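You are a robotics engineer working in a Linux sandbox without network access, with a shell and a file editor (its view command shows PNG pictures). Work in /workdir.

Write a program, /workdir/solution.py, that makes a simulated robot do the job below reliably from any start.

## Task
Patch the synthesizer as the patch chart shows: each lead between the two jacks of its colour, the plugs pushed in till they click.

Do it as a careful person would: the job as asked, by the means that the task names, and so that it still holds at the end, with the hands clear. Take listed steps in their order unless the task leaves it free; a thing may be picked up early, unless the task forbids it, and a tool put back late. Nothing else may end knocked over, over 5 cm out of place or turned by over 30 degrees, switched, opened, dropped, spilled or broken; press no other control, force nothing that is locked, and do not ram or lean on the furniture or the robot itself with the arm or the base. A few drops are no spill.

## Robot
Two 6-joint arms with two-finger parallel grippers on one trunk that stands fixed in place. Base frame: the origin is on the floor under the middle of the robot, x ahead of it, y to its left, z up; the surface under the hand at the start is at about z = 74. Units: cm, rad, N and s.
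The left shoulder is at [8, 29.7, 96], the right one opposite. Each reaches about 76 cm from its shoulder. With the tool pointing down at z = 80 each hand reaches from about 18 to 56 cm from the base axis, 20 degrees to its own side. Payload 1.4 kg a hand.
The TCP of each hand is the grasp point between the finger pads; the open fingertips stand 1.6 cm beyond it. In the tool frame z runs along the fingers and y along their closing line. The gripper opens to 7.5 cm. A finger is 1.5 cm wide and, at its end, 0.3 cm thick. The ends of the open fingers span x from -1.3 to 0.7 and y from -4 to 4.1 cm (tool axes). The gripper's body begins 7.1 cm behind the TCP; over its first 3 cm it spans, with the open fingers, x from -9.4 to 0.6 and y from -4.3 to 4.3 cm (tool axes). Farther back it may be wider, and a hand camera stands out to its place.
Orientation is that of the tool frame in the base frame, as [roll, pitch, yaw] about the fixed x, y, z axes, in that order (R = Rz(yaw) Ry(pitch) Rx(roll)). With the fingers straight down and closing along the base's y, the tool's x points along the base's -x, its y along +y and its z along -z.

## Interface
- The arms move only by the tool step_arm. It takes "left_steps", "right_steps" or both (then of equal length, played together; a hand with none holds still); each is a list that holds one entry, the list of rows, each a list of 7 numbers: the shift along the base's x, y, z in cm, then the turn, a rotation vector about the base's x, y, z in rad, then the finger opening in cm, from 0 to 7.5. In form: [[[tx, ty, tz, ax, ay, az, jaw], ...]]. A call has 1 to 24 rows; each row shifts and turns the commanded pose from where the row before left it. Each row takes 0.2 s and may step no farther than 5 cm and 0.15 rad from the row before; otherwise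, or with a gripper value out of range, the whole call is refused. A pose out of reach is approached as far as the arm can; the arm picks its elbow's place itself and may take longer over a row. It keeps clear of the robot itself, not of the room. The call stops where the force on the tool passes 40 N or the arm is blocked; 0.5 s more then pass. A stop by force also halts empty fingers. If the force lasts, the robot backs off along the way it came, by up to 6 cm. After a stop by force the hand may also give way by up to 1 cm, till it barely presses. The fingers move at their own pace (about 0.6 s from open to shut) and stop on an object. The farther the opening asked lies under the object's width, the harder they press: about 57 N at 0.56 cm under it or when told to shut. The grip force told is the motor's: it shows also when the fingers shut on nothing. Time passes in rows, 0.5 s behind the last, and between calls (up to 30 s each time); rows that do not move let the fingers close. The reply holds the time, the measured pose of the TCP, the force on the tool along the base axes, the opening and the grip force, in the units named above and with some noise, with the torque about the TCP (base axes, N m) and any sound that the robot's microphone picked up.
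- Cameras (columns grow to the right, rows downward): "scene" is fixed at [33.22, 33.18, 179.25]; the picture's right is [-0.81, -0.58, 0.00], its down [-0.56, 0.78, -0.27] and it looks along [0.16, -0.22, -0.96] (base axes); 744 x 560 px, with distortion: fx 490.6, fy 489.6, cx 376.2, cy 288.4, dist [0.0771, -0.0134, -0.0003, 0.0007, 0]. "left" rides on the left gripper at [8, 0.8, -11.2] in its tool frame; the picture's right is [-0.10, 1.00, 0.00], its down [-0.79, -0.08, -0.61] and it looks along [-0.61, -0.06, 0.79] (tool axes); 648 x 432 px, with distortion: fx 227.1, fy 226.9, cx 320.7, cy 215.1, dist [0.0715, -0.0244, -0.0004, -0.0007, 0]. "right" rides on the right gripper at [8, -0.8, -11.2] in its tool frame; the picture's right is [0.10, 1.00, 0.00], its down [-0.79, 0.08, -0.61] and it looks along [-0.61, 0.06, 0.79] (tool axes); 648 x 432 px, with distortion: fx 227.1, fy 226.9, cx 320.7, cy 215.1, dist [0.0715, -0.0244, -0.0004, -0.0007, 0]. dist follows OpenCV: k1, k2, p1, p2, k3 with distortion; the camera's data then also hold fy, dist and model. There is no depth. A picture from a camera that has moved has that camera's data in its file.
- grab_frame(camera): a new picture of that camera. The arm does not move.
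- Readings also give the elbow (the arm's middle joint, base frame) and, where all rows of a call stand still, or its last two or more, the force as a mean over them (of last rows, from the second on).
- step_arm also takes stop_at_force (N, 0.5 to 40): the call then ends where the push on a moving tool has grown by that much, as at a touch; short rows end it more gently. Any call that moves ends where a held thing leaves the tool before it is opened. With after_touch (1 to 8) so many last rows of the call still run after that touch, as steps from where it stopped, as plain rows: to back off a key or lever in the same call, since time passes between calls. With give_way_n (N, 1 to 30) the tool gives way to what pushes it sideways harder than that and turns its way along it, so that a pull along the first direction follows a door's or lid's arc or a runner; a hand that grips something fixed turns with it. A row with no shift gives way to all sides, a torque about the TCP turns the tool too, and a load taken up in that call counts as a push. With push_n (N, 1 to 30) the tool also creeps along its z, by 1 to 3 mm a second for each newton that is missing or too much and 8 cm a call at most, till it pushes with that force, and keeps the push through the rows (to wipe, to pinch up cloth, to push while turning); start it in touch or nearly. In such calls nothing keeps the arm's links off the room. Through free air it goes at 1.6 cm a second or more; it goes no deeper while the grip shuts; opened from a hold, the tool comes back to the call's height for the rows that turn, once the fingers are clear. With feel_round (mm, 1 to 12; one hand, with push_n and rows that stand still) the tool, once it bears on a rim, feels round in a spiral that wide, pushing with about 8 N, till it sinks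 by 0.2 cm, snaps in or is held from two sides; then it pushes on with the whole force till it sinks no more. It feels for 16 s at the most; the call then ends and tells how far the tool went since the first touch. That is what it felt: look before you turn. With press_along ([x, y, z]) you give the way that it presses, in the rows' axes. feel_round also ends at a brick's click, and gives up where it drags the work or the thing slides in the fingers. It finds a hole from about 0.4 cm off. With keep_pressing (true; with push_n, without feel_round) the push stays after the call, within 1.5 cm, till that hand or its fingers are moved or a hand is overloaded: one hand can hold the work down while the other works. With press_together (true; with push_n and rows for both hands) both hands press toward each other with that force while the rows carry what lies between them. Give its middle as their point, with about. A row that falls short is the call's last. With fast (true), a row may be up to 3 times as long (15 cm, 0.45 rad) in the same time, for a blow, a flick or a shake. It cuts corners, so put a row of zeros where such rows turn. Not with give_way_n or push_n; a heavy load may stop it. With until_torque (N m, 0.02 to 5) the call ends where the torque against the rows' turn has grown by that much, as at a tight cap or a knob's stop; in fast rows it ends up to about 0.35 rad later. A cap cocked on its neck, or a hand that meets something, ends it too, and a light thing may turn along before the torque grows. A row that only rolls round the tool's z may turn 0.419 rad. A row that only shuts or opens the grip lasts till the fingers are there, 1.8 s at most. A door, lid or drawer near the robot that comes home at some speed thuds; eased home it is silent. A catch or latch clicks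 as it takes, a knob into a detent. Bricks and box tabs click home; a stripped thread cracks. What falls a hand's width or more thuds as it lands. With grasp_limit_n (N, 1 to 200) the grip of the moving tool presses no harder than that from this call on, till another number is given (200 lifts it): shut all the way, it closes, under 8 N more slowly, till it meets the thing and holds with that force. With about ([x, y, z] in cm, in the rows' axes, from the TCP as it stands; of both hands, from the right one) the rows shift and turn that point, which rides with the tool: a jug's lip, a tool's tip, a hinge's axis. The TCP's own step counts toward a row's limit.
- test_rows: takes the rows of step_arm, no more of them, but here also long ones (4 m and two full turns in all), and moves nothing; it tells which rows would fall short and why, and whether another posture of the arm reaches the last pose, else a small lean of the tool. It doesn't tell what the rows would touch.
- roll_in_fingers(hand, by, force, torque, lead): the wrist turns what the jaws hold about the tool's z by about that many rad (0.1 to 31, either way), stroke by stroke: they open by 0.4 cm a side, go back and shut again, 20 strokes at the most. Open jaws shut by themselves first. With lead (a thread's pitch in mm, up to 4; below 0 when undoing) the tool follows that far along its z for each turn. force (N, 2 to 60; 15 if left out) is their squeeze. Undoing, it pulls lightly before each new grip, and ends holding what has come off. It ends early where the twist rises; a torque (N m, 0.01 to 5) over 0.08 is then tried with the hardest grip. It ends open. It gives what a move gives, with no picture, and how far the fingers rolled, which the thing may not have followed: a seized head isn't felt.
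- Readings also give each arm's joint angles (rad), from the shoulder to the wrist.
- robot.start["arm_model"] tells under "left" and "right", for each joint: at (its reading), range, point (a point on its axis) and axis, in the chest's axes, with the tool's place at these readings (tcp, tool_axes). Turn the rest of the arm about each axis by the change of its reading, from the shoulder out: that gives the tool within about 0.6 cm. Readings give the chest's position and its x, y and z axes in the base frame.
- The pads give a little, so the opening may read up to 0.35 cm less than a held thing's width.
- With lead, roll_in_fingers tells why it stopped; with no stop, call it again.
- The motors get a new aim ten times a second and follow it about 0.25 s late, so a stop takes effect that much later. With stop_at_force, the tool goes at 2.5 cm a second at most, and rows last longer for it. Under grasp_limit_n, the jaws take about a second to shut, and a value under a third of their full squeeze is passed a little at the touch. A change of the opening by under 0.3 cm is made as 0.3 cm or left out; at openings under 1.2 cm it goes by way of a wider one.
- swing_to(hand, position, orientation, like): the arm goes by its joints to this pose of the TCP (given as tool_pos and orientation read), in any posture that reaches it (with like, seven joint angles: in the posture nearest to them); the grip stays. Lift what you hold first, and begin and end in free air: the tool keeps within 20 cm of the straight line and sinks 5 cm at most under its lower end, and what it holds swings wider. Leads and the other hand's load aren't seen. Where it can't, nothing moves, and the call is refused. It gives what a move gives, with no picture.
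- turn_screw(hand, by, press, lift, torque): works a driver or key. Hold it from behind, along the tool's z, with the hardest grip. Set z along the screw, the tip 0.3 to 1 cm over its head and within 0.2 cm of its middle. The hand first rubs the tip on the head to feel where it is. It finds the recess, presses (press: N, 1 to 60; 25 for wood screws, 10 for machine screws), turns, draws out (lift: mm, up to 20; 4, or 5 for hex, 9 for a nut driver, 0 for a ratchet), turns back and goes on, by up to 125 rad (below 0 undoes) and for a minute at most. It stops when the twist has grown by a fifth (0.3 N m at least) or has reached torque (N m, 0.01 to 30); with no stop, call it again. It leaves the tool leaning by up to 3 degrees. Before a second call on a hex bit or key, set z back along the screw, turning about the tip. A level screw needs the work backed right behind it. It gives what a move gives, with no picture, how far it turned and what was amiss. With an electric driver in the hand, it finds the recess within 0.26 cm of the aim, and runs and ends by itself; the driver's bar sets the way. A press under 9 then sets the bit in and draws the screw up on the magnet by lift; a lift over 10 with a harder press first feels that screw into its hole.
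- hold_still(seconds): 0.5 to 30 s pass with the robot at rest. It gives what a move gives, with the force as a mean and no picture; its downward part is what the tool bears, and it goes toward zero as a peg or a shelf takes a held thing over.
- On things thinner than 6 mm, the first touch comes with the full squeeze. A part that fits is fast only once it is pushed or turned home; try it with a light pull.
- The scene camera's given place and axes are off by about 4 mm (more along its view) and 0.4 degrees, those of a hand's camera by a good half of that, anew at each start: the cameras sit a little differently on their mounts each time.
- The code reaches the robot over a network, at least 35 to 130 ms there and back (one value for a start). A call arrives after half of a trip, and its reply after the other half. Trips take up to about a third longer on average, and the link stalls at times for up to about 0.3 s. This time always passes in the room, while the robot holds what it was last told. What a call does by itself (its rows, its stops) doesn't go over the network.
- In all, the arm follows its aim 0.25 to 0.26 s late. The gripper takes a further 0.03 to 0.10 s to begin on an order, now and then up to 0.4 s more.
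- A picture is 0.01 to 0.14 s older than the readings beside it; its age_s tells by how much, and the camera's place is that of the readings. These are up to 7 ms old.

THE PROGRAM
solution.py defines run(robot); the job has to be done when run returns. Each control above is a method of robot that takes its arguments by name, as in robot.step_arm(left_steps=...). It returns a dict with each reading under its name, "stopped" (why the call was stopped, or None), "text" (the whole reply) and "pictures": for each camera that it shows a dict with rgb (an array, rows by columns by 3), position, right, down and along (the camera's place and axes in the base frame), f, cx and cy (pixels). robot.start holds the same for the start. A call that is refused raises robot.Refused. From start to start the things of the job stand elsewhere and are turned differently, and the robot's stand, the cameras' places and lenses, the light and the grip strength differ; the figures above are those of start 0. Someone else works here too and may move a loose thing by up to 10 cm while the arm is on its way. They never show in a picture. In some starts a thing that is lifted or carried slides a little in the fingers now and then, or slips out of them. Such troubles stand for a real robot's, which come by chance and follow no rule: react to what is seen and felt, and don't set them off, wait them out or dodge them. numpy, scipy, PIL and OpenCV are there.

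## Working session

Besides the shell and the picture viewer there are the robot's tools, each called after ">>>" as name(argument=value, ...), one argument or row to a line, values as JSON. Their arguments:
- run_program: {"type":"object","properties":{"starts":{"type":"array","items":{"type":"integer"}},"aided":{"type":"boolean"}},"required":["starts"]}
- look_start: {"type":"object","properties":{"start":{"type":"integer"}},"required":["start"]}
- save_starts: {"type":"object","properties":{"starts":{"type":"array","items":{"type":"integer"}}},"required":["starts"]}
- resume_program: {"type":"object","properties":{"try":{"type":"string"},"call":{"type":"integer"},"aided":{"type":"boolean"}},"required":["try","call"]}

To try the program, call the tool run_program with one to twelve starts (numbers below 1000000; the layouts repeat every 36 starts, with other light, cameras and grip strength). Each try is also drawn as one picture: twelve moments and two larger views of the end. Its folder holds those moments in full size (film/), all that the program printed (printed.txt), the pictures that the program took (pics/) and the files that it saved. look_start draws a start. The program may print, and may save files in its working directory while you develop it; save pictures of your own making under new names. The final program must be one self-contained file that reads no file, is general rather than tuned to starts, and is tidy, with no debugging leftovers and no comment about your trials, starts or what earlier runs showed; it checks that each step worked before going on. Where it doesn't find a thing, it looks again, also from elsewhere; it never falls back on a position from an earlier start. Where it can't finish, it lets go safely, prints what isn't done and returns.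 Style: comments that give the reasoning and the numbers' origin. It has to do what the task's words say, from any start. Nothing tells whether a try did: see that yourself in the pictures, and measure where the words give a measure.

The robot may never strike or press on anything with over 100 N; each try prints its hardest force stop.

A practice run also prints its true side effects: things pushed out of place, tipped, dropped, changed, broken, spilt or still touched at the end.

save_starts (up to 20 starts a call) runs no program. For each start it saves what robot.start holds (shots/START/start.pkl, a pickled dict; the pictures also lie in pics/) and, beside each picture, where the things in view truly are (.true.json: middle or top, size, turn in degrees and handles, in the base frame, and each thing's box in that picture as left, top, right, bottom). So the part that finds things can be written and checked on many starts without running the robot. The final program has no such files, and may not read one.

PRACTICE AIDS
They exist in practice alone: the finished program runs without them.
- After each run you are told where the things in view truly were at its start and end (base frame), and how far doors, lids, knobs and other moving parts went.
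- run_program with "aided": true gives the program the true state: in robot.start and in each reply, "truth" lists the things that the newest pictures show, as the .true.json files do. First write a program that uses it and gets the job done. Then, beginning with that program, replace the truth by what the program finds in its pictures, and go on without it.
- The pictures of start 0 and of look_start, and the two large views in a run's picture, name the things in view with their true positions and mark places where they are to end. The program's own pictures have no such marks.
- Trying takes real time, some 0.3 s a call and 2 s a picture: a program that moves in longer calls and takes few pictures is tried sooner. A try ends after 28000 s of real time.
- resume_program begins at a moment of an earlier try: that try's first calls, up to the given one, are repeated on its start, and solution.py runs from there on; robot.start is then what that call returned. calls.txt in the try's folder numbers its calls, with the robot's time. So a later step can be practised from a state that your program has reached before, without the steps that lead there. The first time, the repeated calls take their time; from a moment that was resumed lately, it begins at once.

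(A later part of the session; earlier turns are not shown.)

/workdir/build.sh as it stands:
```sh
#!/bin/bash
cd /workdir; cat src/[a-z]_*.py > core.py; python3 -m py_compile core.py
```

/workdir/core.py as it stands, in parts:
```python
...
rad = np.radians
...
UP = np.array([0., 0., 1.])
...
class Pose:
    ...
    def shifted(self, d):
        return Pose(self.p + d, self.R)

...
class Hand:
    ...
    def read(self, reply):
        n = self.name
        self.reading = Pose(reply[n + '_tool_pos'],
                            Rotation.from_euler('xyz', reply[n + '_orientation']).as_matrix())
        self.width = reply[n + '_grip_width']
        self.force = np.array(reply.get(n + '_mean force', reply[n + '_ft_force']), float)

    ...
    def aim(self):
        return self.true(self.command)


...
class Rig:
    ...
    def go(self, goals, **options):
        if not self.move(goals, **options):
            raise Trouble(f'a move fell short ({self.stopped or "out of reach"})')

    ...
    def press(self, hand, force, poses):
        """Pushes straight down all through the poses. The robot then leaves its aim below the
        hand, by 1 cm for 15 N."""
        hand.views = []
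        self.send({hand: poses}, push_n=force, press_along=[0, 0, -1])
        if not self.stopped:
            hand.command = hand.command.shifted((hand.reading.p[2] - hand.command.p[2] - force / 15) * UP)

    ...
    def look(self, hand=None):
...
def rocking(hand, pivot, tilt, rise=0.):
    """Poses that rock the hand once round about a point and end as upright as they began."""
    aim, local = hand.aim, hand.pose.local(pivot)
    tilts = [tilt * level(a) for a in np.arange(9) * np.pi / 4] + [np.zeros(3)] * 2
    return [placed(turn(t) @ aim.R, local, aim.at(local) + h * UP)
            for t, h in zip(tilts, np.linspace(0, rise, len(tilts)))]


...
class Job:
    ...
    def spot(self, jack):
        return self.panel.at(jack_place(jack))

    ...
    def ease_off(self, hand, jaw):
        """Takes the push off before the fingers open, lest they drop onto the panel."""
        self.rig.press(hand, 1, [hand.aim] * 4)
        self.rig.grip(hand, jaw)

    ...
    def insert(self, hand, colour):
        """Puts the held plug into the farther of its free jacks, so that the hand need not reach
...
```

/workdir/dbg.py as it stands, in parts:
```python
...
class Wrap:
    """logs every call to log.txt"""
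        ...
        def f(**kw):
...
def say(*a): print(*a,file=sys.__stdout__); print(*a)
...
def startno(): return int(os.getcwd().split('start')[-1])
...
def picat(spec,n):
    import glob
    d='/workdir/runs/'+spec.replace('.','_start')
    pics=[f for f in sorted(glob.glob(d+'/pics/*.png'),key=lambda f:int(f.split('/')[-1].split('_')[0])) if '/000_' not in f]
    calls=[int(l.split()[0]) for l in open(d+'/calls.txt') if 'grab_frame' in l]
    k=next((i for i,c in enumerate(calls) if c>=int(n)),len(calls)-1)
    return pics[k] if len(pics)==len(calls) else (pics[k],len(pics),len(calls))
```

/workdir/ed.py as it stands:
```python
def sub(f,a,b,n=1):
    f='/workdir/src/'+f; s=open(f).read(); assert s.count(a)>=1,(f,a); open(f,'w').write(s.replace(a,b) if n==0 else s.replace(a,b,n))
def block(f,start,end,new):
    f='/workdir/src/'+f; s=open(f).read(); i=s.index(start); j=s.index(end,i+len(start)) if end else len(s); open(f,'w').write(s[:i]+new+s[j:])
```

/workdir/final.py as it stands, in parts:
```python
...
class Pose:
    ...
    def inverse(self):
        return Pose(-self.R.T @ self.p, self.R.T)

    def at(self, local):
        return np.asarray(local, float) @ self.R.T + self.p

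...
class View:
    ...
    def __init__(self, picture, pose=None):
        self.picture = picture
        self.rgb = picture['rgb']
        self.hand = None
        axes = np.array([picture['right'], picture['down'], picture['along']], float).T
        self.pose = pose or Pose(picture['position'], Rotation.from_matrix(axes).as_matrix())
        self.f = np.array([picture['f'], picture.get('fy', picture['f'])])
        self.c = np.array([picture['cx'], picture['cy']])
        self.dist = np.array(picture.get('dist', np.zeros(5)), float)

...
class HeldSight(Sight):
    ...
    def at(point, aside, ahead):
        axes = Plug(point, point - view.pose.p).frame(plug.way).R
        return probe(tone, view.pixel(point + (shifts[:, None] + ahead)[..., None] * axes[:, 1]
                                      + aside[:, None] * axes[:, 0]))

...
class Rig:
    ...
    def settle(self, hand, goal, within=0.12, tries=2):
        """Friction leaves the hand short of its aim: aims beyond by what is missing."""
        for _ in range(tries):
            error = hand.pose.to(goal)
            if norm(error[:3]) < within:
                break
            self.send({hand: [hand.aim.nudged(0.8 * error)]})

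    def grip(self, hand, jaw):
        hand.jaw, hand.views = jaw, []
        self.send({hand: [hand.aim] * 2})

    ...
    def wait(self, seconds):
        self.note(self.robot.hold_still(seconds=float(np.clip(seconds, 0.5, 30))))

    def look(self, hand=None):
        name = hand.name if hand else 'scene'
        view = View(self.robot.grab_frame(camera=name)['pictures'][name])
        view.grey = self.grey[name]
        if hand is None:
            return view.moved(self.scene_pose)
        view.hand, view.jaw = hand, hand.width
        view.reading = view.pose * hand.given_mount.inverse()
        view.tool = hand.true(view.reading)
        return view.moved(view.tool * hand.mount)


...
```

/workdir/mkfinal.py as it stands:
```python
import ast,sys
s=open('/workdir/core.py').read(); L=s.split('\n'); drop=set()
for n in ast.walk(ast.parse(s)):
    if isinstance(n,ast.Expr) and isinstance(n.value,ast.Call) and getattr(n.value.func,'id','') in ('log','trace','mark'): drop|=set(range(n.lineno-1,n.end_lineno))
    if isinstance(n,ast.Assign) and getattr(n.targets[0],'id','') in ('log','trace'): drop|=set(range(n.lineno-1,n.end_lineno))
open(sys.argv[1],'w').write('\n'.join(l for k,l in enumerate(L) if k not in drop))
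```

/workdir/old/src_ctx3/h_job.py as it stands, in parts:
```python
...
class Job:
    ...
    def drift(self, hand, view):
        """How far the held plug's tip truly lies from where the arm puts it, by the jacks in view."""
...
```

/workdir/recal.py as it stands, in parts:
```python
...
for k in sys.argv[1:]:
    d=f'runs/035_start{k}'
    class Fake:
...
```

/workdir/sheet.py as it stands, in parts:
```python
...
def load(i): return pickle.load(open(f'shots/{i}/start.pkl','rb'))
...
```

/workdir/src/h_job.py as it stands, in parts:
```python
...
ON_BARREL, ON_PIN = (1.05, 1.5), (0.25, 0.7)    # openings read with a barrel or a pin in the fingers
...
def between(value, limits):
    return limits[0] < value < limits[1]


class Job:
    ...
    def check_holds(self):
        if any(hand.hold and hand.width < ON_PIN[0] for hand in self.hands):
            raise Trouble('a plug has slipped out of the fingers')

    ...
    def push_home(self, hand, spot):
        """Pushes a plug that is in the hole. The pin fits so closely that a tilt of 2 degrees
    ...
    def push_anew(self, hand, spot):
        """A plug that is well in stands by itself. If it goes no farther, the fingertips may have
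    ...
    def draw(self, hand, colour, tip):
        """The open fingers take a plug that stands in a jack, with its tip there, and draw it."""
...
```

```bash
cd /workdir && cp final.py solution.py && md5sum solution.py old/final_035.py && cat > ins35.py <<'EOF'
from dbg import *
import glob,json,core
for k in sys.argv[1:]:
    d=f'runs/035_start{k}'
    pics=[f for f in sorted(glob.glob(d+'/pics/*.png'),key=lambda f:int(f.split('/')[-1].split('_')[0])) if '/000_' not in f]
    calls=[l.split() for l in open(d+'/calls.txt')]
    out=[];t=0;i=0
    for c in calls:
        if c[3]=='grab_frame':
            j=json.load(open(pics[i][:-4]+'.json')); cam=pics[i].split('_')[-1][0]; i+=1
            low=cam!='s' and j['position'][2]<97 and j['along'][2]<-0.6
            out.append(f"[#{c[0]} {cam} {j['position'][0]:.1f},{j['position'][1]:.1f},{j['position'][2]:.1f}]" if low else f'({cam})')
        else: out.append(f"{float(c[1])-t:.1f}"+('h' if c[3]=='hold_still' else ''))
        t=float(c[1])
    print(k,' '.join(out).replace('(s)','\n(s)'))
EOF
python3 ins35.py 83 89 | cut -c1-900
```

```text
36c1a01ff2d47d65a1f14f35c66f7f59  solution.py
36c1a01ff2d47d65a1f14f35c66f7f59  old/final_035.py
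83 5.4 
(s) 
(s) 4.9 (l) 2.0 (l) 2.4 (l) 2.3 (l) 3.3 (l) 3.5 3.2 3.2 3.2 (r) 2.4 (r) 2.4 (r) 2.3 (r) 3.4 (r) 4.1 3.4 5.2 (l) 5.4 
(s) 5.2 3.5 [#35 r 57.5,-9.3,96.0] 1.4 1.4 1.2 0.9 5.0 5.0 4.7 (l) 2.4 (l) 2.5 (l) (l) (l) 2.0 (l) 1.9 1.3 4.2 1.2 1.1 2.0 (r) 1.8 (r) 1.7 0.7 0.8 1.1 1.6 1.4 4.3 (l) 2.4 (l) 2.3 (l) (l) (l) 2.0 (l) 1.9 0.7 1.4 2.8 1.8 1.6 (r) 1.9 (r) 1.1 (r) 1.3 2.0 (r) 2.9 1.3 1.2 2.4 2.6 3.9 (r) 1.8 (r) 1.7 0.8 0.7 1.2 1.2 1.3 3.8 (r) 1.9 (r) 1.1 (r) 1.1 2.0 (r) 2.9 1.4 1.1 2.2 3.8 3.8 
(s) 5.4 3.3 [#124 l 54.8,18.5,95.2] 1.5 0.8 1.4 1.1 1.0 4.8 5.0 4.8 (r) 2.4 (r) 2.7 (r) (r) (r) 2.0 (r) 1.9 1.3 4.2 1.2 1.2 1.9 (l) 1.8 (l) 1.7 0.8 1.1 1.2 1.3 4.2 (r) 2.4 (r) 2.5 (r) (r) (r) 2.0 (r) 1.8 1.4 2.8 1.8 1.6 (l) 1.9 (l) 1.2 (l) 1.1 2.0 (l) 1.2 (l) 1.1 (l) 1.1 1.9 (l) 2.9 1.3 1.6 2.2 2.8 4.0 (l) 1.9 (l) 1.7 0.8 0.7 1.2 1.2 1.3 4.0 (l) 1.9 (l) 1.1 (l) 1.1 2.0 (l) 2.9 1.4 1.7 2.2 3.4 3.4 
(s) 4.4 3.2 [#219 r 49.2,-9.3,95.7] 1.5 0.8 1.4 1.1 1.0 5.0 5.1 4.7 (l) 2.5 (l) 2.7 (l) (l) (l) 1.9 (l) 1.9 1.3 4.1 1.2 1.1 5.2 (r) 2.4 (r) 3.6 (r) (r) (r) 2.0 (r) 1.8 1.4 4.2 1.3 1.2 2.2 (l) 1.9 (l) 1.7 0.8 1.1 1.2 1.4 4.3 (r) 2.4 (r) 2.3 (r) (r) (r) 2.0 (r) 1.9 0.7 1.4 2.2 1.8 1.7 (l) 1.9 (l) 1.4 (l) 1.2 1.9 (l) 2.9 1.4 1.6 2.1 2.6 3.8 (l) 1.9 (l) 1.8 1.3 1.2 1.4 4.4 (l) 2.0 (l) 1.3 (l) 1.1 2.0 (l) 1.3 (l) 1.1 (l) 1.1 2.0 (l) 2.9 2.7 2.8 1.4 1.1 2.2 4.8 
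(s) 5.2 [#328 l 26.7,12.8,95.1] 1.6 0.8 1.3 1.2 1.0 4.8 4.9 4.8 (r) 2.3 (r) 2.6 (r) (r) (r) 2.0 (r) 2.0 0.7 1.4 4.2 1.1 1.2 2.0 (l) 1.9 (l) 1.6 0.8 1.2 1.1 1.4 4.2 (r) 2.4 (r) 2.4 (r) (r) (r) 2.0 (r) 1.9 0.7 1.4 2.6 1.9 1.6 (l) 1.9 (l) 1.3 (l) 1.1 2.0 (l) 2.9 1.4 1.6 2.1 2.6 3.8 (l) 1.9 (l) 1.9 1.3 1.2 1.3 3.6 (l) 1.9 (l) 1.3 (l) 1.1 2.0 (l) 2.9 1.4 1.1 2.2 5.2 
(s) 5.2 [#414 r 28.4,-13.1,95.3] 1.6 0.7 1.4 1.2 0.9 5.2 5.0 4.8 (l) 2.4 (l) 2.5 (l) (l) (l) 2.0 (l) 1.9 0.8 1.3 4.2 1.2 1.1 2.0 (r) 1.8 (r) 1.7 0.8 1.2 1.1 1.4 4.4 (l) 2.4 (l) 2.5 (l) (l) (l) 2.0 (l) 2.0 0.7 1.4 2.8 1.8 1.6 (r) 1.9 (r) 1.3 (r) 1.1 1.9 (r) 1.4 (r) 1.0 (r) 1.3 2.0 (r) 2.9 2.8 2.8 2.7 (r) 1.5 1.0 1.0 0.7 1.2 2.8 1.3 1.2 2.2 2.5 3.8 (r) 1.8 (r) 1.7 0.7 0.8 1.1 1.2 1.4 3.9 (r) 1.8 (r) 1.3 (r) 1.1 1.9 (r) 2.9 2.8 2.7 2.8 (r) 1.5 1.2 0.9 0.8 0.7 1.2 2.8 1.3 1.2 2.2 3.2 3.2 
(s) 6.4 [#531 l 37.8,18.9,95.1] 1.7 0.8 1.3 1.2 1.0 4.8 5.0 4.8 (r) 2.4 (r) 2.4 (r) (r) (r) 1.9 (r) 2.1 0.7 1.4 4.2 1.1 1.2 2.0 (l) 1.9 (l) 1.7 0.7 1.2 1.2 1.3 4.2 (r) 2.3 (r) 2.2 (r) (r) (r) 5.4h (r) 1.6 (r) 1.9 0.7 1.4 2.6 1.8 1.6 (l) 1.8 (l) 1.3 (l) 1.1 1.9 (l) 2.9 2.7 1.4 1.6 2.1 2.7 3.8 (l) 1.8 (l) 1.8 0.7 1.2 1.2 1.3 3.8 (l) 2.0 (l) 1.3 (l) 1.2 1.9 (l) 2.9 1.3 1.2 2.2 4.8 
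(s) 6.5 [#621 l 47.2,22.5,95.2] 1.6 0.7 0.8 1.4 1.1 1.0 4.8 5.0 4.7 (r) 2.4 (r) 2.6 (r) (r) (r) 1.9 (r) 1.9 0.8 1.3 4.2 1.2 1.2 2.0 (l) 1.9 (l) 1.7 0.8 0.8 1.1 1.2 1.4 4.2 (r) 2.4 (r) 2.3 (r) (r) (r) 2.0 (r) 1.9 0.7 0.8 1.4 3.0 1.8 1.6 (l) 1.7 (l) 1.3 (l) 1.1 2.0 (l) 2.8 1.4 1.6 2.2 2.5 3.8 (l) 1.9 (l) 1.7 0.8 0.8 1.1 1.2 1.4 3.7 (l) 1.7 (l) 1.3 (l) 1.1 1.9 (l) 2.9 2.7 1.4 1.1 2.2 3.2 3.3 
(s) 5.0 4.2 [#715 l 24.9,-2.1,95.3] 1.5 0.7 1.4 1.2 0.9 3.9 5.0 4.8 (r) 2.4 (r) 2.4 (r) (r) (r) 2.0 (r) 1.9 0.8 0.8 1.3 4.2 1.2 1.2 1.9 (l) 1.9 (l) 1.7 0.9 0.7 1.2 1.2 1.3 4.4 (r) 2.3 (r) 2.3 (r) (r) (r) 1.9 (r) 1.9 0.8 0.7 1.4 2.4 1.9 1.6 (l) 1.9 (l) 1.4 (l) 1.1 2.0 (l) 2.9 1.4 1.5 2.2 2.6 3.6 (l) 1.9 (l) 1.7 0.7 0.8 1.2 1.1 1.4 3.6 (l) 1.9 (l) 1.3 (l) 1.1 1.9 (l) 2.9 1.3 1.6 2.2 3.0 1.7 (l) (l) 2.3 (l) (l) 2.3 (l) (l) 5.5 3.2 3.2 (r) (r) 2.0 (r) (r) 2.3 (r) (r) 3.3 3.3
89 4.4 
(s) 
(s) 5.5 (l) 2.2 (l) 2.4 (l) 2.3 (l) 3.2 (l) 3.7 3.4 4.8 (r) 2.4 (r) 2.8 (r) 2.8 (r) 3.6 (r) 3.9 3.2 5.0 (r) 5.0 
(s) 5.9 3.5 [#34 r 62.0,-37.5,94.2] 1.5 0.7 1.4 1.2 1.0 5.2 5.0 4.8 (l) 2.4 (l) 2.4 (l) (l) (l) 2.1 (l) 2.1 1.3 4.2 1.2 1.2 2.0 (r) 1.9 (r) 1.7 0.8 1.2 1.2 1.4 4.4 (l) 2.4 (l) 3.3 (l) (l) (l) 2.0 (l) 1.7 1.4 2.8 2.4 1.4 (r) 1.8 (r) 1.4 (r) 1.2 2.0 (r) 3.0 2.7 1.4 1.2 2.2 2.8 3.6 (r) 1.9 (r) 1.7 0.9 0.8 1.1 1.2 1.4 4.0 (r) 1.8 (r) 1.1 (r) 1.1 2.0 (r) 2.9 2.8 1.3 1.2 2.2 5.4 
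(s) 5.5 3.4 [#123 l 52.2,12.9,95.7] 1.6 0.8 1.4 1.2 1.0 4.7 5.1 4.8 (r) 2.4 (r) 2.6 (r) (r) (r) 1.7 (r) 1.7 1.4 4.1 1.2 1.2 2.0 (l) 1.8 (l) 1.7 0.8 1.2 1.2 1.3 4.7 (r) 2.4 (r) 2.3 (r) (r) (r) 2.0 (r) 1.9 1.3 3.1 1.8 1.6 (l) 1.9 (l) 1.2 (l) 1.2 2.0 (l) 3.0 1.4 1.1 2.5 2.8 3.8 (l) 1.8 (l) 1.7 0.8 0.7 1.2 1.2 1.4 3.8 (l) 1.9 (l) 1.1 (l) 1.1 2.0 (l) 2.9 1.4 1.2 2.2 3.8 3.8 
(s) 6.5 [#210 r 40.9,-20.1,95.3] 1.6 1.3 1.2 1.0 4.8 5.0 4.8 (l) 2.4 (l) 2.4 (l) (l) (l) 2.0 (l) 2.1 0.9 1.3 4.2 1.2 1.2 2.0 (r) 1.9 (r) 1.7 0.8 1.2 1.2 1.4 4.5 (l) 2.4 (l) 2.5 (l) (l) (l) 2.0 (l) 1.9 0.8 0.9 1.4 3.0 1.8 1.7 (r) 2.1 (r) 1.3 (r) 1.1 2.0 (r) 2.9 2.8 1.4 1.2 2.2 2.6 3.8 (r) 1.9 (r) 1.7 1.2 1.2 1.4 3.6 (r) 2.0 (r) 1.1 (r) 1.1 2.0 (r) 1.3 (r) 1.1 (r) 1.1 2.0 (r) 2.9 2.8 1.4 1.2 2.2 3.2 3.2 
(s) 4.0 (l) 5.7 [#308 l 39.0,7.8,95.3] 1.5 0.7 1.2 1.2 1.0 5.0 5.0 4.8 (r) 2.4 (r) 2.7 (r) (r) (r) 2.0 (r) 1.9 0.8 1.2 4.2 1.2 1.2 2.0 (l) 2.0 (l) 1.7 0.9 0.8 1.2 1.2 1.4 5.2 (r) 2.4 (r) 2.4 (r) (r) (r) 1.8 (r) 2.1 0.7 1.4 2.7 2.5 1.5 (l) 1.9 (l) 1.2 (l) 1.2 2.0 (l) 1.3 (l) 1.2 (l) 1.2 2.0 (l) 2.9 1.4 1.0 2.4 2.8 3.8 (l) 1.8 (l) 1.9 0.8 0.8 1.2 1.2 1.3 4.0 (l) 1.9 (l) 1.1 (l) 1.1 2.0 (l) 2.9 2.8 1.4 1.2 2.1 3.4 3.4 
(s) 5.5 [#406 r 22.8,-26.4,95.3] 1.8 0.8 0.8 1.4 1.2 1.0 4.4 5.2 4.7 (l) 2.4 (l) 2.4 (l) (l) (l) 2.0 (l) 2.0 0.7 0.8 1.6 4.2 1.2 1.2 2.1 (r) 1.8 (r) 1.7 0.8 0.8 1.2 1.2 1.3 4.4 (l) 2.4 (l) 2.5 (l) (l) (l) 2.0 (l) 1.9 0.8 1.4 2.6 1.8 1.6 (r) 2.0 (r) 1.3 (r) 1.1 2.0 (r) 1.3 (r) 1.3 (r) 1.2 2.0 (r) 3.0 2.8 2.7 1.4 1.6 2.2 2.6 3.8 (r) 2.1 (r) 1.8 0.9 0.8 1.2 1.1 1.4 4.2 (r) 1.8 (r) 1.3 (r) 1.1 2.0 (r) 2.9 2.8 2.8 2.8 1.4 1.1 2.2 4.4 
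(s) 5.4 3.6 [#510 l 23.3,14.9,95.4] 2.0 0.7 1.4 1.2 1.0 4.1 5.1 4.7 (r) 2.4 (r) 2.6 (r) (r) (r) 2.0 (r) 1.7 0.8 1.3 4.2 1.2 1.2 2.0 (l) 2.0 (l) 1.7 0.8 1.2 1.2 1.4 4.4 (r) 2.4 (r) 3.2 (r) (r) (r) 1.9 (r) 1.7 0.8 1.3 2.8 1.9 1.6 (l) 1.8 (l) 1.1 (l) 1.1 2.0 (l) 2.8 2.8 1.4 1.0 2.3 2.6 4.0 (l) 1.8 (l) 1.7 0.8 0.8 1.2 1.2 1.4 4.0 (l) 1.7 (l) 1.3 (l) 1.1 2.0 (l) 2.9 2.8 2.7 2.8 1.4 1.2 2.2 5.4 
(s) 4.6 3.1 [#603 l 47.7,10.9,95.2] 1.5 0.8 1.4 1.2 0.9 5.0 5.0 4.8 (r) 2.4 (r) 2.5 (r) (r) (r) 2.0 (r) 2.0 0.8 1.4 4.0 1.2 1.1 2.1 (l) 1.9 (l) 1.7 0.8 0.8 1.2 1.1 1.4 4.4 (r) 2.5 (r) 2.3 (r) (r) (r) 1.8 (r) 1.9 0.8 1.4 2.8 1.9 1.7 (l) 2.1 (l) 1.2 (l) 1.1 2.0 (l) 2.9 1.4 1.2 2.4 2.4 3.8 (l) 1.9 (l) 1.6 0.8 0.8 1.2 1.2 1.4 3.5 (l) 1.7 (l) 1.1 (l) 1.1 2.0 (l) 2.8 2.8 1.4 1.2 2.2 3.8 3.6 
(s) 5.3 [#694 r 32.4,-19.8,95.2] 1.4 0.8 0.8 1.4 1.1 1.0 4.8 5.0 4.8 (l) 2.4 (l) 2.6 (l) (l) (l) 2.0 (l) 1.8 0.8 1.4 4.2 1.2 1.2 2.0 (r) 2.0 (r) 1.7 0.8 0.8 1.2 1.2 1.3 4.4 (l) 2.4 (l) 2.4 (l) (l) (l) 2.0 (l) 1.9 0.8 1.4 2.8 1.8 1.6 (r) 2.0 (r) 1.5 (r) 1.3 1.9 (r) 3.0 2.8 1.3 1.2 2.2 2.6 3.9 (r) 2.0 (r) 1.7 0.8 0.8 1.1 1.2 1.4 3.6 (r) 1.7 (r) 1.2 (r) 1.1 2.0 (r) 2.8 2.8 2.8 2.8 (r) 1.5 1.1 1.7 1.3 0.8 1.2 2.8 2.8 1.3 1.2 2.3 3.4 3.4 3.6 (l) (l) 2.3 (l) (l) 2.2 (l) (l) 3.3 3.2 4.6 (r) (r) 2.5 (r) (r) 2.2 (r) (r) 5.7
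```

```bash
cd /workdir && grep -n -B7 -A6 "snap" runs/034_start65/log.txt | sed -E "s/, 'press_along': \[0, 0, -1\]//; s/  +/ /g" | cut -c1-230 | head -90
```

```text
141- #99 178.4 r:[45.13, 5.18, 85.04] F[-0.4, -0.9, 1.2] w1.29 
142- #100 180.4 r:[45.16, 5.26, 83.06] F[-1.5, -0.1, 4.9] w1.29 {'push_n': 10} 
143- #101 grab_frame {'camera': 'right'} 
144-drift 28 [-0.15 0.04 -0.03]
145-PECK 0 [ 0.1 0.07 -1.39]
146- #102 183.4 r:[45.13, 5.24, 81.55] F[-4.0, -3.5, 17.9] w1.29 {'push_n': 20} 
147-push 20 0 [-0.04 -0.03 -1.51]
148: #103 186.3 r:[45.09, 5.38, 81.26] F[-7.7, -7.1, 20.2] w1.29 {'push_n': 22} {'heard': 'snap'}
149-push 22 3.5 [-0.08 0.11 -1.8 ]
150:PECK snap
151- #104 187.7 r:[45.16, 5.44, 81.54] F[-7.5, -6.1, 5.1] w1.29 {'push_n': 1} 
152- #105 189.0 r:[45.12, 5.35, 81.36] F[-3.6, -3.2, 3.0] w2.76 
153- #106 191.2 r:[45.15, 5.1, 97.21] F[-1.0, -0.8, 0.3] w2.79 
154-STATE green 106 [('left', 'pin'), ('right', None)] t 191.2 real 412
155- #107 194.1 r:[35.46, 1.35, 106.99] F[1.1, 2.1, 2.1] w3.39 
156- #108 197.9 l:[47.41, 8.77, 99.75] F[-1.1, 0.4, 2.7] w0.51 
--
193-drift 35 [-0.04 0.06 0.03]
194-ends 2 0.0 0.5 0.94
195- #131 222.1 r:[44.77, -3.74, 84.76] F[-1.5, -2.0, 1.8] w1.26 
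196- #132 224.1 r:[44.95, -3.53, 82.76] F[0.0, 0.0, 4.2] w1.26 {'push_n': 10} 
197- #133 grab_frame {'camera': 'right'} 
198-drift 29 [-0.02 0.1 0.07]
199-PECK 1 [ 0.15 0.07 -1.59]
200: #134 227.2 r:[44.91, -3.54, 81.08] F[-2.7, -1.3, 21.1] w1.26 {'push_n': 20} {'heard': 'snap'}
201-push 20 0 [-0.05 -0.02 -1.68]
202:PECK snap
203- #135 228.6 r:[44.95, -3.46, 81.34] F[-3.0, -2.6, 2.5] w1.26 {'push_n': 1} 
204- #136 229.8 r:[44.97, -3.5, 81.26] F[-1.8, -0.4, 1.5] w2.76 
205- #137 232.1 r:[44.75, -3.72, 97.15] F[-2.2, -2.5, -2.1] w2.76 
206-STATE orange 137 [('left', None), ('right', None)] t 232.1 real 551
207- #138 235.5 l:[25.18, 46.39, 105.09] F[1.7, 0.8, 1.0] w3.0 r:[36.32, -40.73, 108.85] F[1.4, -0.6, 1.3] w2.76 
208- #139 239.0 l:[11.84, 49.97, 100.29] F[0.2, -0.1, 0.0] w3.0 r:[12.49, -50.79, 100.05] F[-0.1, -0.4, 1.4] w2.76 
--
326-midline 1.0 0.13 0.14
327-ends 3 0.0 0.76 0.88
328- #212 350.1 r:[48.65, -8.01, 85.03] F[1.6, -0.8, 1.2] w1.26 
329- #213 352.2 r:[48.82, -7.9, 82.9] F[-1.2, -0.4, 4.4] w1.26 {'push_n': 10} 
330- #214 grab_frame {'camera': 'right'} 
331-drift 28 [0.08 0.03 0.08]
332-PECK 0 [ 0.04 0.02 -1.59]
333: #215 355.2 r:[48.77, -7.96, 81.38] F[-6.3, -3.4, 19.5] w1.26 {'push_n': 20} {'heard': 'snap'}
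334-push 20 0 [-0.06 -0.06 -1.52]
335:PECK snap
336- #216 356.7 r:[48.81, -7.89, 81.63] F[-6.1, -3.2, 1.9] w1.26 {'push_n': 1} 
337- #217 357.9 r:[48.7, -8.01, 81.43] F[-1.7, -0.4, -0.4] w2.76 
338- #218 360.2 r:[48.54, -8.22, 97.45] F[-2.0, -1.9, -1.7] w2.76 
339-STATE orange 218 [('left', 'pin'), ('right', None)] t 360.2 real 886
340- #219 362.8 r:[38.66, -9.96, 107.19] F[2.7, 3.1, 1.4] w3.36 
341- #220 366.7 l:[52.06, -5.09, 99.81] F[-1.2, -0.1, 0.1] w0.51 
--
365-drift 30 [0.21 0.06 0.08]
366-ends 3 0.0 0.81 0.9
367- #236 384.8 r:[44.43, -16.88, 84.8] F[0.3, -1.2, 1.6] w1.26 
368- #237 386.8 r:[44.5, -16.76, 82.64] F[0.4, 0.3, 7.1] w1.26 {'push_n': 10} 
369- #238 grab_frame {'camera': 'right'} 
370-drift 21 [0.25 0.1 0.12]
371-PECK 0 [ 0.02 0.03 -1.68]
372: #239 389.9 r:[44.44, -16.8, 81.27] F[-4.9, -1.5, 22.0] w1.26 {'push_n': 20} {'heard': 'snap'}
373-push 20 0 [-0.07 -0.04 -1.37]
374:PECK snap
375- #240 391.3 r:[44.51, -16.74, 81.51] F[-2.3, -1.0, 0.1] w1.26 {'push_n': 1} 
376- #241 392.6 r:[44.52, -16.78, 81.49] F[0.1, -0.6, 0.0] w2.76 
377- #242 394.8 r:[44.35, -16.97, 97.37] F[0.0, 0.1, -1.1] w2.76 
378-STATE red 242 [('left', None), ('right', None)] t 394.8 real 1004
379- #243 399.7 l:[11.79, 49.97, 100.29] F[0.4, -0.5, 1.0] w3.0 r:[12.48, -50.95, 100.29] F[1.0, -1.2, 1.4] w2.76 
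380- #244 grab_frame {'camera': 'scene'} 
--
471-midline 1.13 0.12 0.13
472-ends 3 0.0 1.07 0.9
473- #300 486.6 r:[53.17, 4.92, 85.16] F[-7.7, -6.6, -0.5] w1.26 
474- #301 488.6 r:[53.17, 5.04, 83.1] F[-4.4, -3.3, 4.6] w1.26 {'push_n': 10} 
475- #302 grab_frame {'camera': 'right'} 
476-drift 15 [-0.21 0.13 -0.06]
477-PECK 0 [-0.02 0.02 -1.57]
478: #303 491.7 r:[53.11, 4.99, 81.53] F[-4.7, -2.7, 20.0] w1.26 {'push_n': 20} {'heard': 'snap'}
479-push 20 0 [-0.07 -0.06 -1.57]
480:PECK snap
481- #304 493.1 r:[53.17, 5.03, 81.84] F[-7.9, -5.8, 2.6] w1.26 {'push_n': 1} 
482- #305 494.3 r:[53.18, 5.03, 81.57] F[-0.4, -0.2, 0.9] w2.76 
483- #306 496.8 r:[50.78, 3.13, 97.41] F[-1.5, -1.4, -1.5] w2.76 
484-STATE red 306 [('left', 'pin'), ('right', None)] t 496.8 real 1274
485- #307 499.2 r:[43.63, 0.89, 107.08] F[3.2, 1.9, 0.6] w3.36 
486- #308 503.2 l:[55.41, 8.34, 99.47] F[-5.1, 0.8, 1.4] w0.51 
--
510-drift 21 [-0.07 -0.09 -0.01]
511-ends 3 0.0 0.68 0.83
512- #324 521.3 r:[44.88, 0.93, 85.04] F[-0.7, -0.1, 0.6] w1.26 
513- #325 523.4 r:[44.91, 0.92, 82.8] F[-0.7, -0.9, 6.4] w1.26 {'push_n': 10} 
514- #326 grab_frame {'camera': 'right'} 
```

```bash
cd /workdir && sed -n 108,123p runs/035_start83/calls.txt; cat > probe2.py <<'EOF'
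import sys,traceback; sys.path.insert(0,'/workdir')
from dbg import *
from core import *
import core
core.mark=lambda *a:None; core.trace=lambda *a:None
def tell(robot,tag):
    say(tag,[(t['centre'],t.get('tilt')) for t in robot.truth if t['name']=='green plug'])
def run(robot):
    try:
        robot=Wrap(robot); r=robot.start; say('heard',r.get('heard'),r['right_ft_force'],r['right_tool_pos'])
        job=pickle.load(open(f'/workdir/data/job035_{startno()}.pkl','rb')); rig=job.rig; rig.robot=robot
        for h in job.hands: h.read(r); h.command=h.reading; h.jaw=h.width
        hand=rig.hands['right']; hand.jaw=0; hand.command=hand.command.shifted(-20/15*UP)
        rig.look(hand); rig.look(); tell(robot,'after the click')
        rig.press(hand,22,rocking(hand,job.spot((2,2)),rad(3.5))); say(rig.clicked,rig.stopped,hand.force)
        rig.look(hand); tell(robot,'pushed on')
        job.ease_off(hand,2.8); rig.look(hand); tell(robot,'let go')
        rig.go({hand:hand.aim.shifted(16*UP)},speed=10); rig.look(hand); tell(robot,'clear')
    except Exception: say('CRASH',traceback.format_exc())
EOF
cp probe2.py solution.py; grep -n -A16 "def push_home" src/*.py
```

```text
108 178.6 s step_arm
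109 178.6 s grab_frame
110 179.7 s step_arm
111 179.7 s grab_frame
112 180.8 s step_arm
113 182.8 s step_arm
114 182.8 s grab_frame
115 185.7 s step_arm
116 187.1 s step_arm
117 188.2 s step_arm
118 190.4 s step_arm
119 194.2 s step_arm
120 198.0 s step_arm
121 198.0 s grab_frame
122 203.4 s step_arm
123 206.7 s step_arm
src/h_job.py:417:    def push_home(self, hand, spot):
src/h_job.py-418-        """Pushes a plug that is in the hole. The pin fits so closely that a tilt of 2 degrees
src/h_job.py-419-        wedges it, so the hand rocks it ever wider. True once it has clicked."""
src/h_job.py-420-        rig, start = self.rig, hand.pose.p
src/h_job.py-421-        # Friction adds some newtons to these, and the robot stops at 40 N.
src/h_job.py-422-        for force, tilt in ((20, 0), (22, 3.5), (22, 6), (27, 6)):
src/h_job.py-423-            if not rig.clicked:
src/h_job.py-424-                rig.press(hand, force, rocking(hand, hand.drift.inverse().at(spot), rad(tilt)))
src/h_job.py-425-                log('push', force, tilt, (hand.pose.p - start).round(2))
src/h_job.py-426-            if rig.clicked or rig.stopped:
src/h_job.py-427-                break
src/h_job.py-428-            self.check_holds()
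src/h_job.py-429-            if norm((hand.pose.p - start)[:2]) > 1:
src/h_job.py-430-                raise Trouble('the plug gives way in the fingers')
src/h_job.py-431-        return rig.clicked
src/h_job.py-432-
src/h_job.py-433-    def ease_off(self, hand, jaw):
```

>>> resume_program(
  try="035_start83",
  call=115,
  aided=true,
)

```text
start 83: the program ran to its end; ended at 194 s after 9 calls; force stops 0; side effects: none; picture: runs/041_start83/film.png
truly, at the start (base frame, cm): red patch lead middle [46.4, -26.3, 74.3]; red plug middle [45.1, -16.2, 74.7], turned -128.0 degrees; red plug middle [49.3, -16.6, 74.7], turned -28.0 degrees; yellow patch lead middle [40.3, 36.5, 74.3]; yellow plug middle [38.1, 26.4, 74.7], turned -88.0 degrees; yellow plug middle [42.4, 26.7, 74.7], turned -20.0 degrees; green patch lead middle [54.7, -26.3, 74.3]; green plug middle [53.6, -16.2, 74.7], turned -35.0 degrees; green plug middle [57.8, -16.6, 74.7], turned -78.0 degrees; blue patch lead middle [32.3, 29.1, 74.3]; blue plug middle [28.5, 19.7, 74.7], turned -89.0 degrees; blue plug middle [32.6, 19.0, 74.7], turned -32.0 degrees; pink patch lead middle [35.4, -15.6, 74.3]; pink plug middle [28.6, -8.0, 74.7], turned 2.0 degrees; pink plug middle [32.2, -5.9, 74.7], turned 6.0 degrees; purple patch lead middle [47.4, 40.1, 74.3]
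truly, at the end (base frame, cm): red patch lead middle [46.4, -26.3, 74.3]; red plug middle [45.1, -16.2, 74.7], turned -128.0 degrees; red plug middle [49.3, -16.6, 74.7], turned -28.0 degrees; yellow patch lead middle [40.3, 36.5, 74.3]; yellow plug middle [38.1, 26.4, 74.7], turned -88.0 degrees; yellow plug middle [42.4, 26.7, 74.7], turned -20.0 degrees; green patch lead middle [40.5, 9.1, 82.9]; green plug middle [40.2, 16.6, 79.8], turned -41.0 degrees; green plug middle [40.4, 7.8, 79.9], turned -158.0 degrees; blue patch lead middle [32.3, 29.1, 74.3]; blue plug middle [28.5, 19.7, 74.7], turned -89.0 degrees; blue plug middle [32.6, 19.0, 74.7], turned -32.0 degrees; pink patch lead middle [35.4, -15.6, 74.3]; pink plug middle [28.6, -8.0, 74.7], turned 2.0 degrees; pink plug middle [32.2, -5.9, 74.7], turned 6.0 degrees; purple patch lead middle [47.4, 40.1, 74.3]
heard snap [-5.5, -6.1, 22.1] [39.18, 8.07, 81.81]
after the click [([40.2, 16.6, 79.8], 0), ([40.4, 7.8, 79.9], 0)]
False None [-6.6 -6.7 19.5]
pushed on [([40.2, 16.6, 79.8], 0), ([40.5, 7.9, 79.9], 2)]
let go [([40.2, 16.6, 79.8], 0), ([40.4, 7.8, 79.9], 1)]
clear [([40.2, 16.6, 79.8], 0), ([40.4, 7.8, 79.9], 1)]
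```

```bash
cd /workdir && cp final.py solution.py
```

```text
(no output)
```

```bash
cd /workdir && cat ed.py; sed -n 433,452p src/h_job.py; grep -n -B3 -A14 "self.push_anew(hand" src/h_job.py; grep -n -B6 -A8 "self.seated\[jack\], self.doubted" src/h_job.py
```

```text
def sub(f,a,b,n=1):
    f='/workdir/src/'+f; s=open(f).read(); assert s.count(a)>=1,(f,a); open(f,'w').write(s.replace(a,b) if n==0 else s.replace(a,b,n))
def block(f,start,end,new):
    f='/workdir/src/'+f; s=open(f).read(); i=s.index(start); j=s.index(end,i+len(start)) if end else len(s); open(f,'w').write(s[:i]+new+s[j:])
    def ease_off(self, hand, jaw):
        """Takes the push off before the fingers open, lest they drop onto the panel."""
        self.rig.press(hand, 1, [hand.aim] * 4)
        self.rig.grip(hand, jaw)

    def push_anew(self, hand, spot):
        """A plug that is well in stands by itself. If it goes no farther, the fingertips may have
        met the panel or a cable, or it is still wedged: the fingers take it anew and higher up."""
        rig = self.rig
        self.ease_off(hand, 2.2)
        pose = hand.pose.shifted(0.6 * UP)
        rig.go({hand: pose}, speed=3)
        rig.settle(hand, pose, 0.15)
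        rig.grip(hand, 0)
        self.check_holds()
        log('pushed again')
        return self.push_home(hand, spot)

    def draw(self, hand, colour, tip):
        """The open fingers take a plug that stands in a jack, with its tip there, and draw it."""
510-            if depth > 1.2:
511-                if gaping(view, spot) > 0.6:
512-                    raise Trouble('the plug has shifted in the fingers')
513:                if self.push_anew(hand, spot):
514-                    return True
515-                # What keeps it out then is a cable under the barrel, 0.3 cm thick.
516-                self.ease_off(hand, 2.2)
517-                if rig.clicked:
518-                    return True
519-                self.blocked.append(jack)
520-                self.draw(hand, colour, spot - min(depth, PIN_LENGTH - 0.3) * UP)
521-                touched, cluttered, misses = False, True, 0
522-            else:
523-                # The tip lies on the panel, which tells what the camera can't: how far off it is.
524-                ray = view.tool.at(hand.plug.tip) - view.pose.p
525-                shift = np.clip(depth, -0.45, 0.45) * ray / ray[2]
526-                hand.plug = Plug(hand.plug.middle + shift @ view.tool.R, hand.plug.way)
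527-                touched, cluttered, misses = True, misses == 3, misses + 1
548-        if norm(self.spot(jack) - spot) > 2:
549-            return
550-        self.remeasure(hand, colour, view)
551-        self.doubted = True
552-        if not self.peck(hand, colour, jack):
553-            raise (BadGrip if self.troubles else Trouble)(f'the plug does not click into {jack_name(jack)}')
554:        self.seated[jack], self.doubted = colour, False
555-        self.ease_off(hand, 2.8)
556-        hand.plug = hand.hold = None
557-        # Up till the cable is out from between the fingers.
558-        clear = [hand.aim.shifted(16 * UP - back * level(heading)) for back in (0, 3, 6, 9)]
559-        rig.go({hand: first_reachable(hand, clear)}, speed=10)
560-
561-    def check_seated(self, colour):
562-        """After a pop and at the end, strikes from the list the plugs that have come out. While one
```

```bash
cd /workdir && python3 - <<'EOF'
from ed import *
block('h_job.py','    def push_anew(self, hand, spot):','    def draw(self, hand, colour, tip):','''    def grip_higher(self, hand):
        """A plug that is well in stands by itself, so the fingers can take it anew and higher up.
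        That frees a wedged pin, and fingertips that have slid down to the panel or onto a cable."""
        rig = self.rig
        self.ease_off(hand, 2.2)
        pose = hand.pose.shifted(0.6 * UP)
        rig.go({hand: pose}, speed=3)
        rig.settle(hand, pose, 0.15)
        rig.grip(hand, 0)

    def bottom_out(self, hand, spot):
        """The click may come up to 0.2 cm short of the plug's stop. A second push closes that gap;
        then the fingers let go."""
        hand.plug = hand.hold = None
        self.grip_higher(hand)
        if between(hand.width, ON_BARREL):
            self.rig.press(hand, 20, rocking(hand, hand.drift.inverse().at(spot), rad(3)))
        self.ease_off(hand, 2.8)

''')
sub('h_job.py','''                if self.push_anew(hand, spot):
''','''                self.grip_higher(hand)
                self.check_holds()
                if self.push_home(hand, spot):
''')
sub('h_job.py','''        self.ease_off(hand, 2.8)
        hand.plug = hand.hold = None
        # Up till''','''        self.bottom_out(hand, spot)
        # Up till''')
s=open('/workdir/probe2.py').read()
i=s.index("        rig.press(hand,22"); j=s.index("        rig.go({hand:hand.aim.shifted(16")
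s=s[:i]+"        job.bottom_out(hand,job.spot((2,2))); rig.look(hand); tell(robot,'bottomed out')\n"+s[j:]
open('/workdir/probe2.py','w').write(s)
EOF
./build.sh && python3 mkfinal.py final2.py && diff final.py final2.py; cp probe2.py solution.py
```

```text
1759,1761c1759,1761
<     def push_anew(self, hand, spot):
<         """A plug that is well in stands by itself. If it goes no farther, the fingertips may have
<         met the panel or a cable, or it is still wedged: the fingers take it anew and higher up."""
---
>     def grip_higher(self, hand):
>         """A plug that is well in stands by itself, so the fingers can take it anew and higher up.
>         That frees a wedged pin, and fingertips that have slid down to the panel or onto a cable."""
1768,1769c1768,1776
<         self.check_holds()
<         return self.push_home(hand, spot)
---
> 
>     def bottom_out(self, hand, spot):
>         """The click may come up to 0.2 cm short of the plug's stop. A second push closes that gap;
>         then the fingers let go."""
>         hand.plug = hand.hold = None
>         self.grip_higher(hand)
>         if between(hand.width, ON_BARREL):
>             self.rig.press(hand, 20, rocking(hand, hand.drift.inverse().at(spot), rad(3)))
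>         self.ease_off(hand, 2.8)
1828c1835,1837
<                 if self.push_anew(hand, spot):
---
>                 self.grip_higher(hand)
>                 self.check_holds()
>                 if self.push_home(hand, spot):
1870,1871c1879
<         self.ease_off(hand, 2.8)
<         hand.plug = hand.hold = None
---
>         self.bottom_out(hand, spot)
```

>>> resume_program(
  try="035_start83",
  call=115,
  aided=true,
)

```text
start 83: the program ran to its end; ended at 199 s after 13 calls; force stops 0; side effects: none; picture: runs/042_start83/film.png
truly, at the start (base frame, cm): red patch lead middle [46.4, -26.3, 74.3]; red plug middle [45.1, -16.2, 74.7], turned -128.0 degrees; red plug middle [49.3, -16.6, 74.7], turned -28.0 degrees; yellow patch lead middle [40.3, 36.5, 74.3]; yellow plug middle [38.1, 26.4, 74.7], turned -88.0 degrees; yellow plug middle [42.4, 26.7, 74.7], turned -20.0 degrees; green patch lead middle [54.7, -26.3, 74.3]; green plug middle [53.6, -16.2, 74.7], turned -35.0 degrees; green plug middle [57.8, -16.6, 74.7], turned -78.0 degrees; blue patch lead middle [32.3, 29.1, 74.3]; blue plug middle [28.5, 19.7, 74.7], turned -89.0 degrees; blue plug middle [32.6, 19.0, 74.7], turned -32.0 degrees; pink patch lead middle [35.4, -15.6, 74.3]; pink plug middle [28.6, -8.0, 74.7], turned 2.0 degrees; pink plug middle [32.2, -5.9, 74.7], turned 6.0 degrees; purple patch lead middle [47.4, 40.1, 74.3]
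truly, at the end (base frame, cm): red patch lead middle [46.4, -26.3, 74.3]; red plug middle [45.1, -16.2, 74.7], turned -128.0 degrees; red plug middle [49.3, -16.6, 74.7], turned -28.0 degrees; yellow patch lead middle [40.3, 36.5, 74.3]; yellow plug middle [38.1, 26.4, 74.7], turned -88.0 degrees; yellow plug middle [42.4, 26.7, 74.7], turned -20.0 degrees; green patch lead middle [40.4, 9.3, 83.0]; green plug middle [40.2, 16.6, 79.8], turned -41.0 degrees; green plug middle [40.4, 7.8, 79.8], turned -155.0 degrees; blue patch lead middle [32.3, 29.1, 74.3]; blue plug middle [28.5, 19.7, 74.7], turned -89.0 degrees; blue plug middle [32.6, 19.0, 74.7], turned -32.0 degrees; pink patch lead middle [35.4, -15.6, 74.3]; pink plug middle [28.6, -8.0, 74.7], turned 2.0 degrees; pink plug middle [32.2, -5.9, 74.7], turned 6.0 degrees; purple patch lead middle [47.4, 40.1, 74.3]
heard snap [-5.5, -6.1, 22.1] [39.18, 8.07, 81.81]
after the click [([40.2, 16.6, 79.8], 0), ([40.4, 7.8, 79.9], 0)]
bottomed out [([40.2, 16.6, 79.8], 0), ([40.4, 7.8, 79.8], 1)]
clear [([40.2, 16.6, 79.8], 0), ([40.4, 7.8, 79.8], 1)]
```

```bash
cd /workdir && cp final.py solution.py; d=$(ls -d runs/* | tail -1); echo $d; sed -E "s/, 'press_along': \[0, 0, -1\]//" $d/log.txt | cut -c1-200
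```

```text
runs/042_start83
heard snap [-5.5, -6.1, 22.1] [39.18, 8.07, 81.81]
  #1 grab_frame {'camera': 'right'}
  #2 grab_frame {'camera': 'scene'}
after the click [([40.2, 16.6, 79.8], 0), ([40.4, 7.8, 79.9], 0)]
  #3 187.2 r:[39.22, 8.13, 82.16] F[-1.7, -0.7, 2.7] w1.27 {'push_n': 1} 
  #4 188.4 r:[39.33, 8.26, 82.25] F[1.0, 0.2, 3.6] w2.16  
  #5 189.3 r:[39.4, 8.25, 82.58] F[-0.6, 0.3, -1.5] w2.18  
  #6 190.1 r:[39.37, 8.28, 82.83] F[1.1, 1.1, -1.1] w2.18  
  #7 191.3 r:[39.38, 8.26, 82.84] F[-2.8, -1.5, -0.8] w1.27  
  #8 194.1 r:[39.33, 8.36, 82.23] F[-7.9, -8.5, 19.7] w1.27 {'push_n': 20} 
  #9 195.4 r:[39.36, 8.43, 82.54] F[-4.1, -5.4, 1.6] w1.27 {'push_n': 1} 
  #10 196.6 r:[39.37, 8.3, 82.35] F[-0.1, 0.6, 0.8] w2.76  
  #11 grab_frame {'camera': 'right'}
bottomed out [([40.2, 16.6, 79.8], 0), ([40.4, 7.8, 79.8], 1)]
  #12 198.8 r:[39.37, 8.13, 98.37] F[-3.6, -2.9, -1.8] w2.76  
  #13 grab_frame {'camera': 'right'}
clear [([40.2, 16.6, 79.8], 0), ([40.4, 7.8, 79.8], 1)]
```

```bash
cd /workdir && cp final2.py solution.py && cp final2.py old/final_043.py && cp -r src old/src_043 && python3 -m py_compile solution.py && (python3 -m pyflakes solution.py 2>/dev/null; grep -n -E "\blog\(|trace\(|mark\(|push_anew" solution.py); md5sum solution.py
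```

```text
266:    g = np.log(grey.astype(np.float32) + 25)
325:    g = np.log(image[..., 0].astype(np.float32) + 25)
434:    return cv2.transform(np.log(rgb.astype(np.float32) + 10), TO_TONES)
1551:            self.rig.wait(SWING_DECAY * np.log(swing / 0.1))
c16a08e5e1c72fe408543c7a678f8d76  solution.py
```

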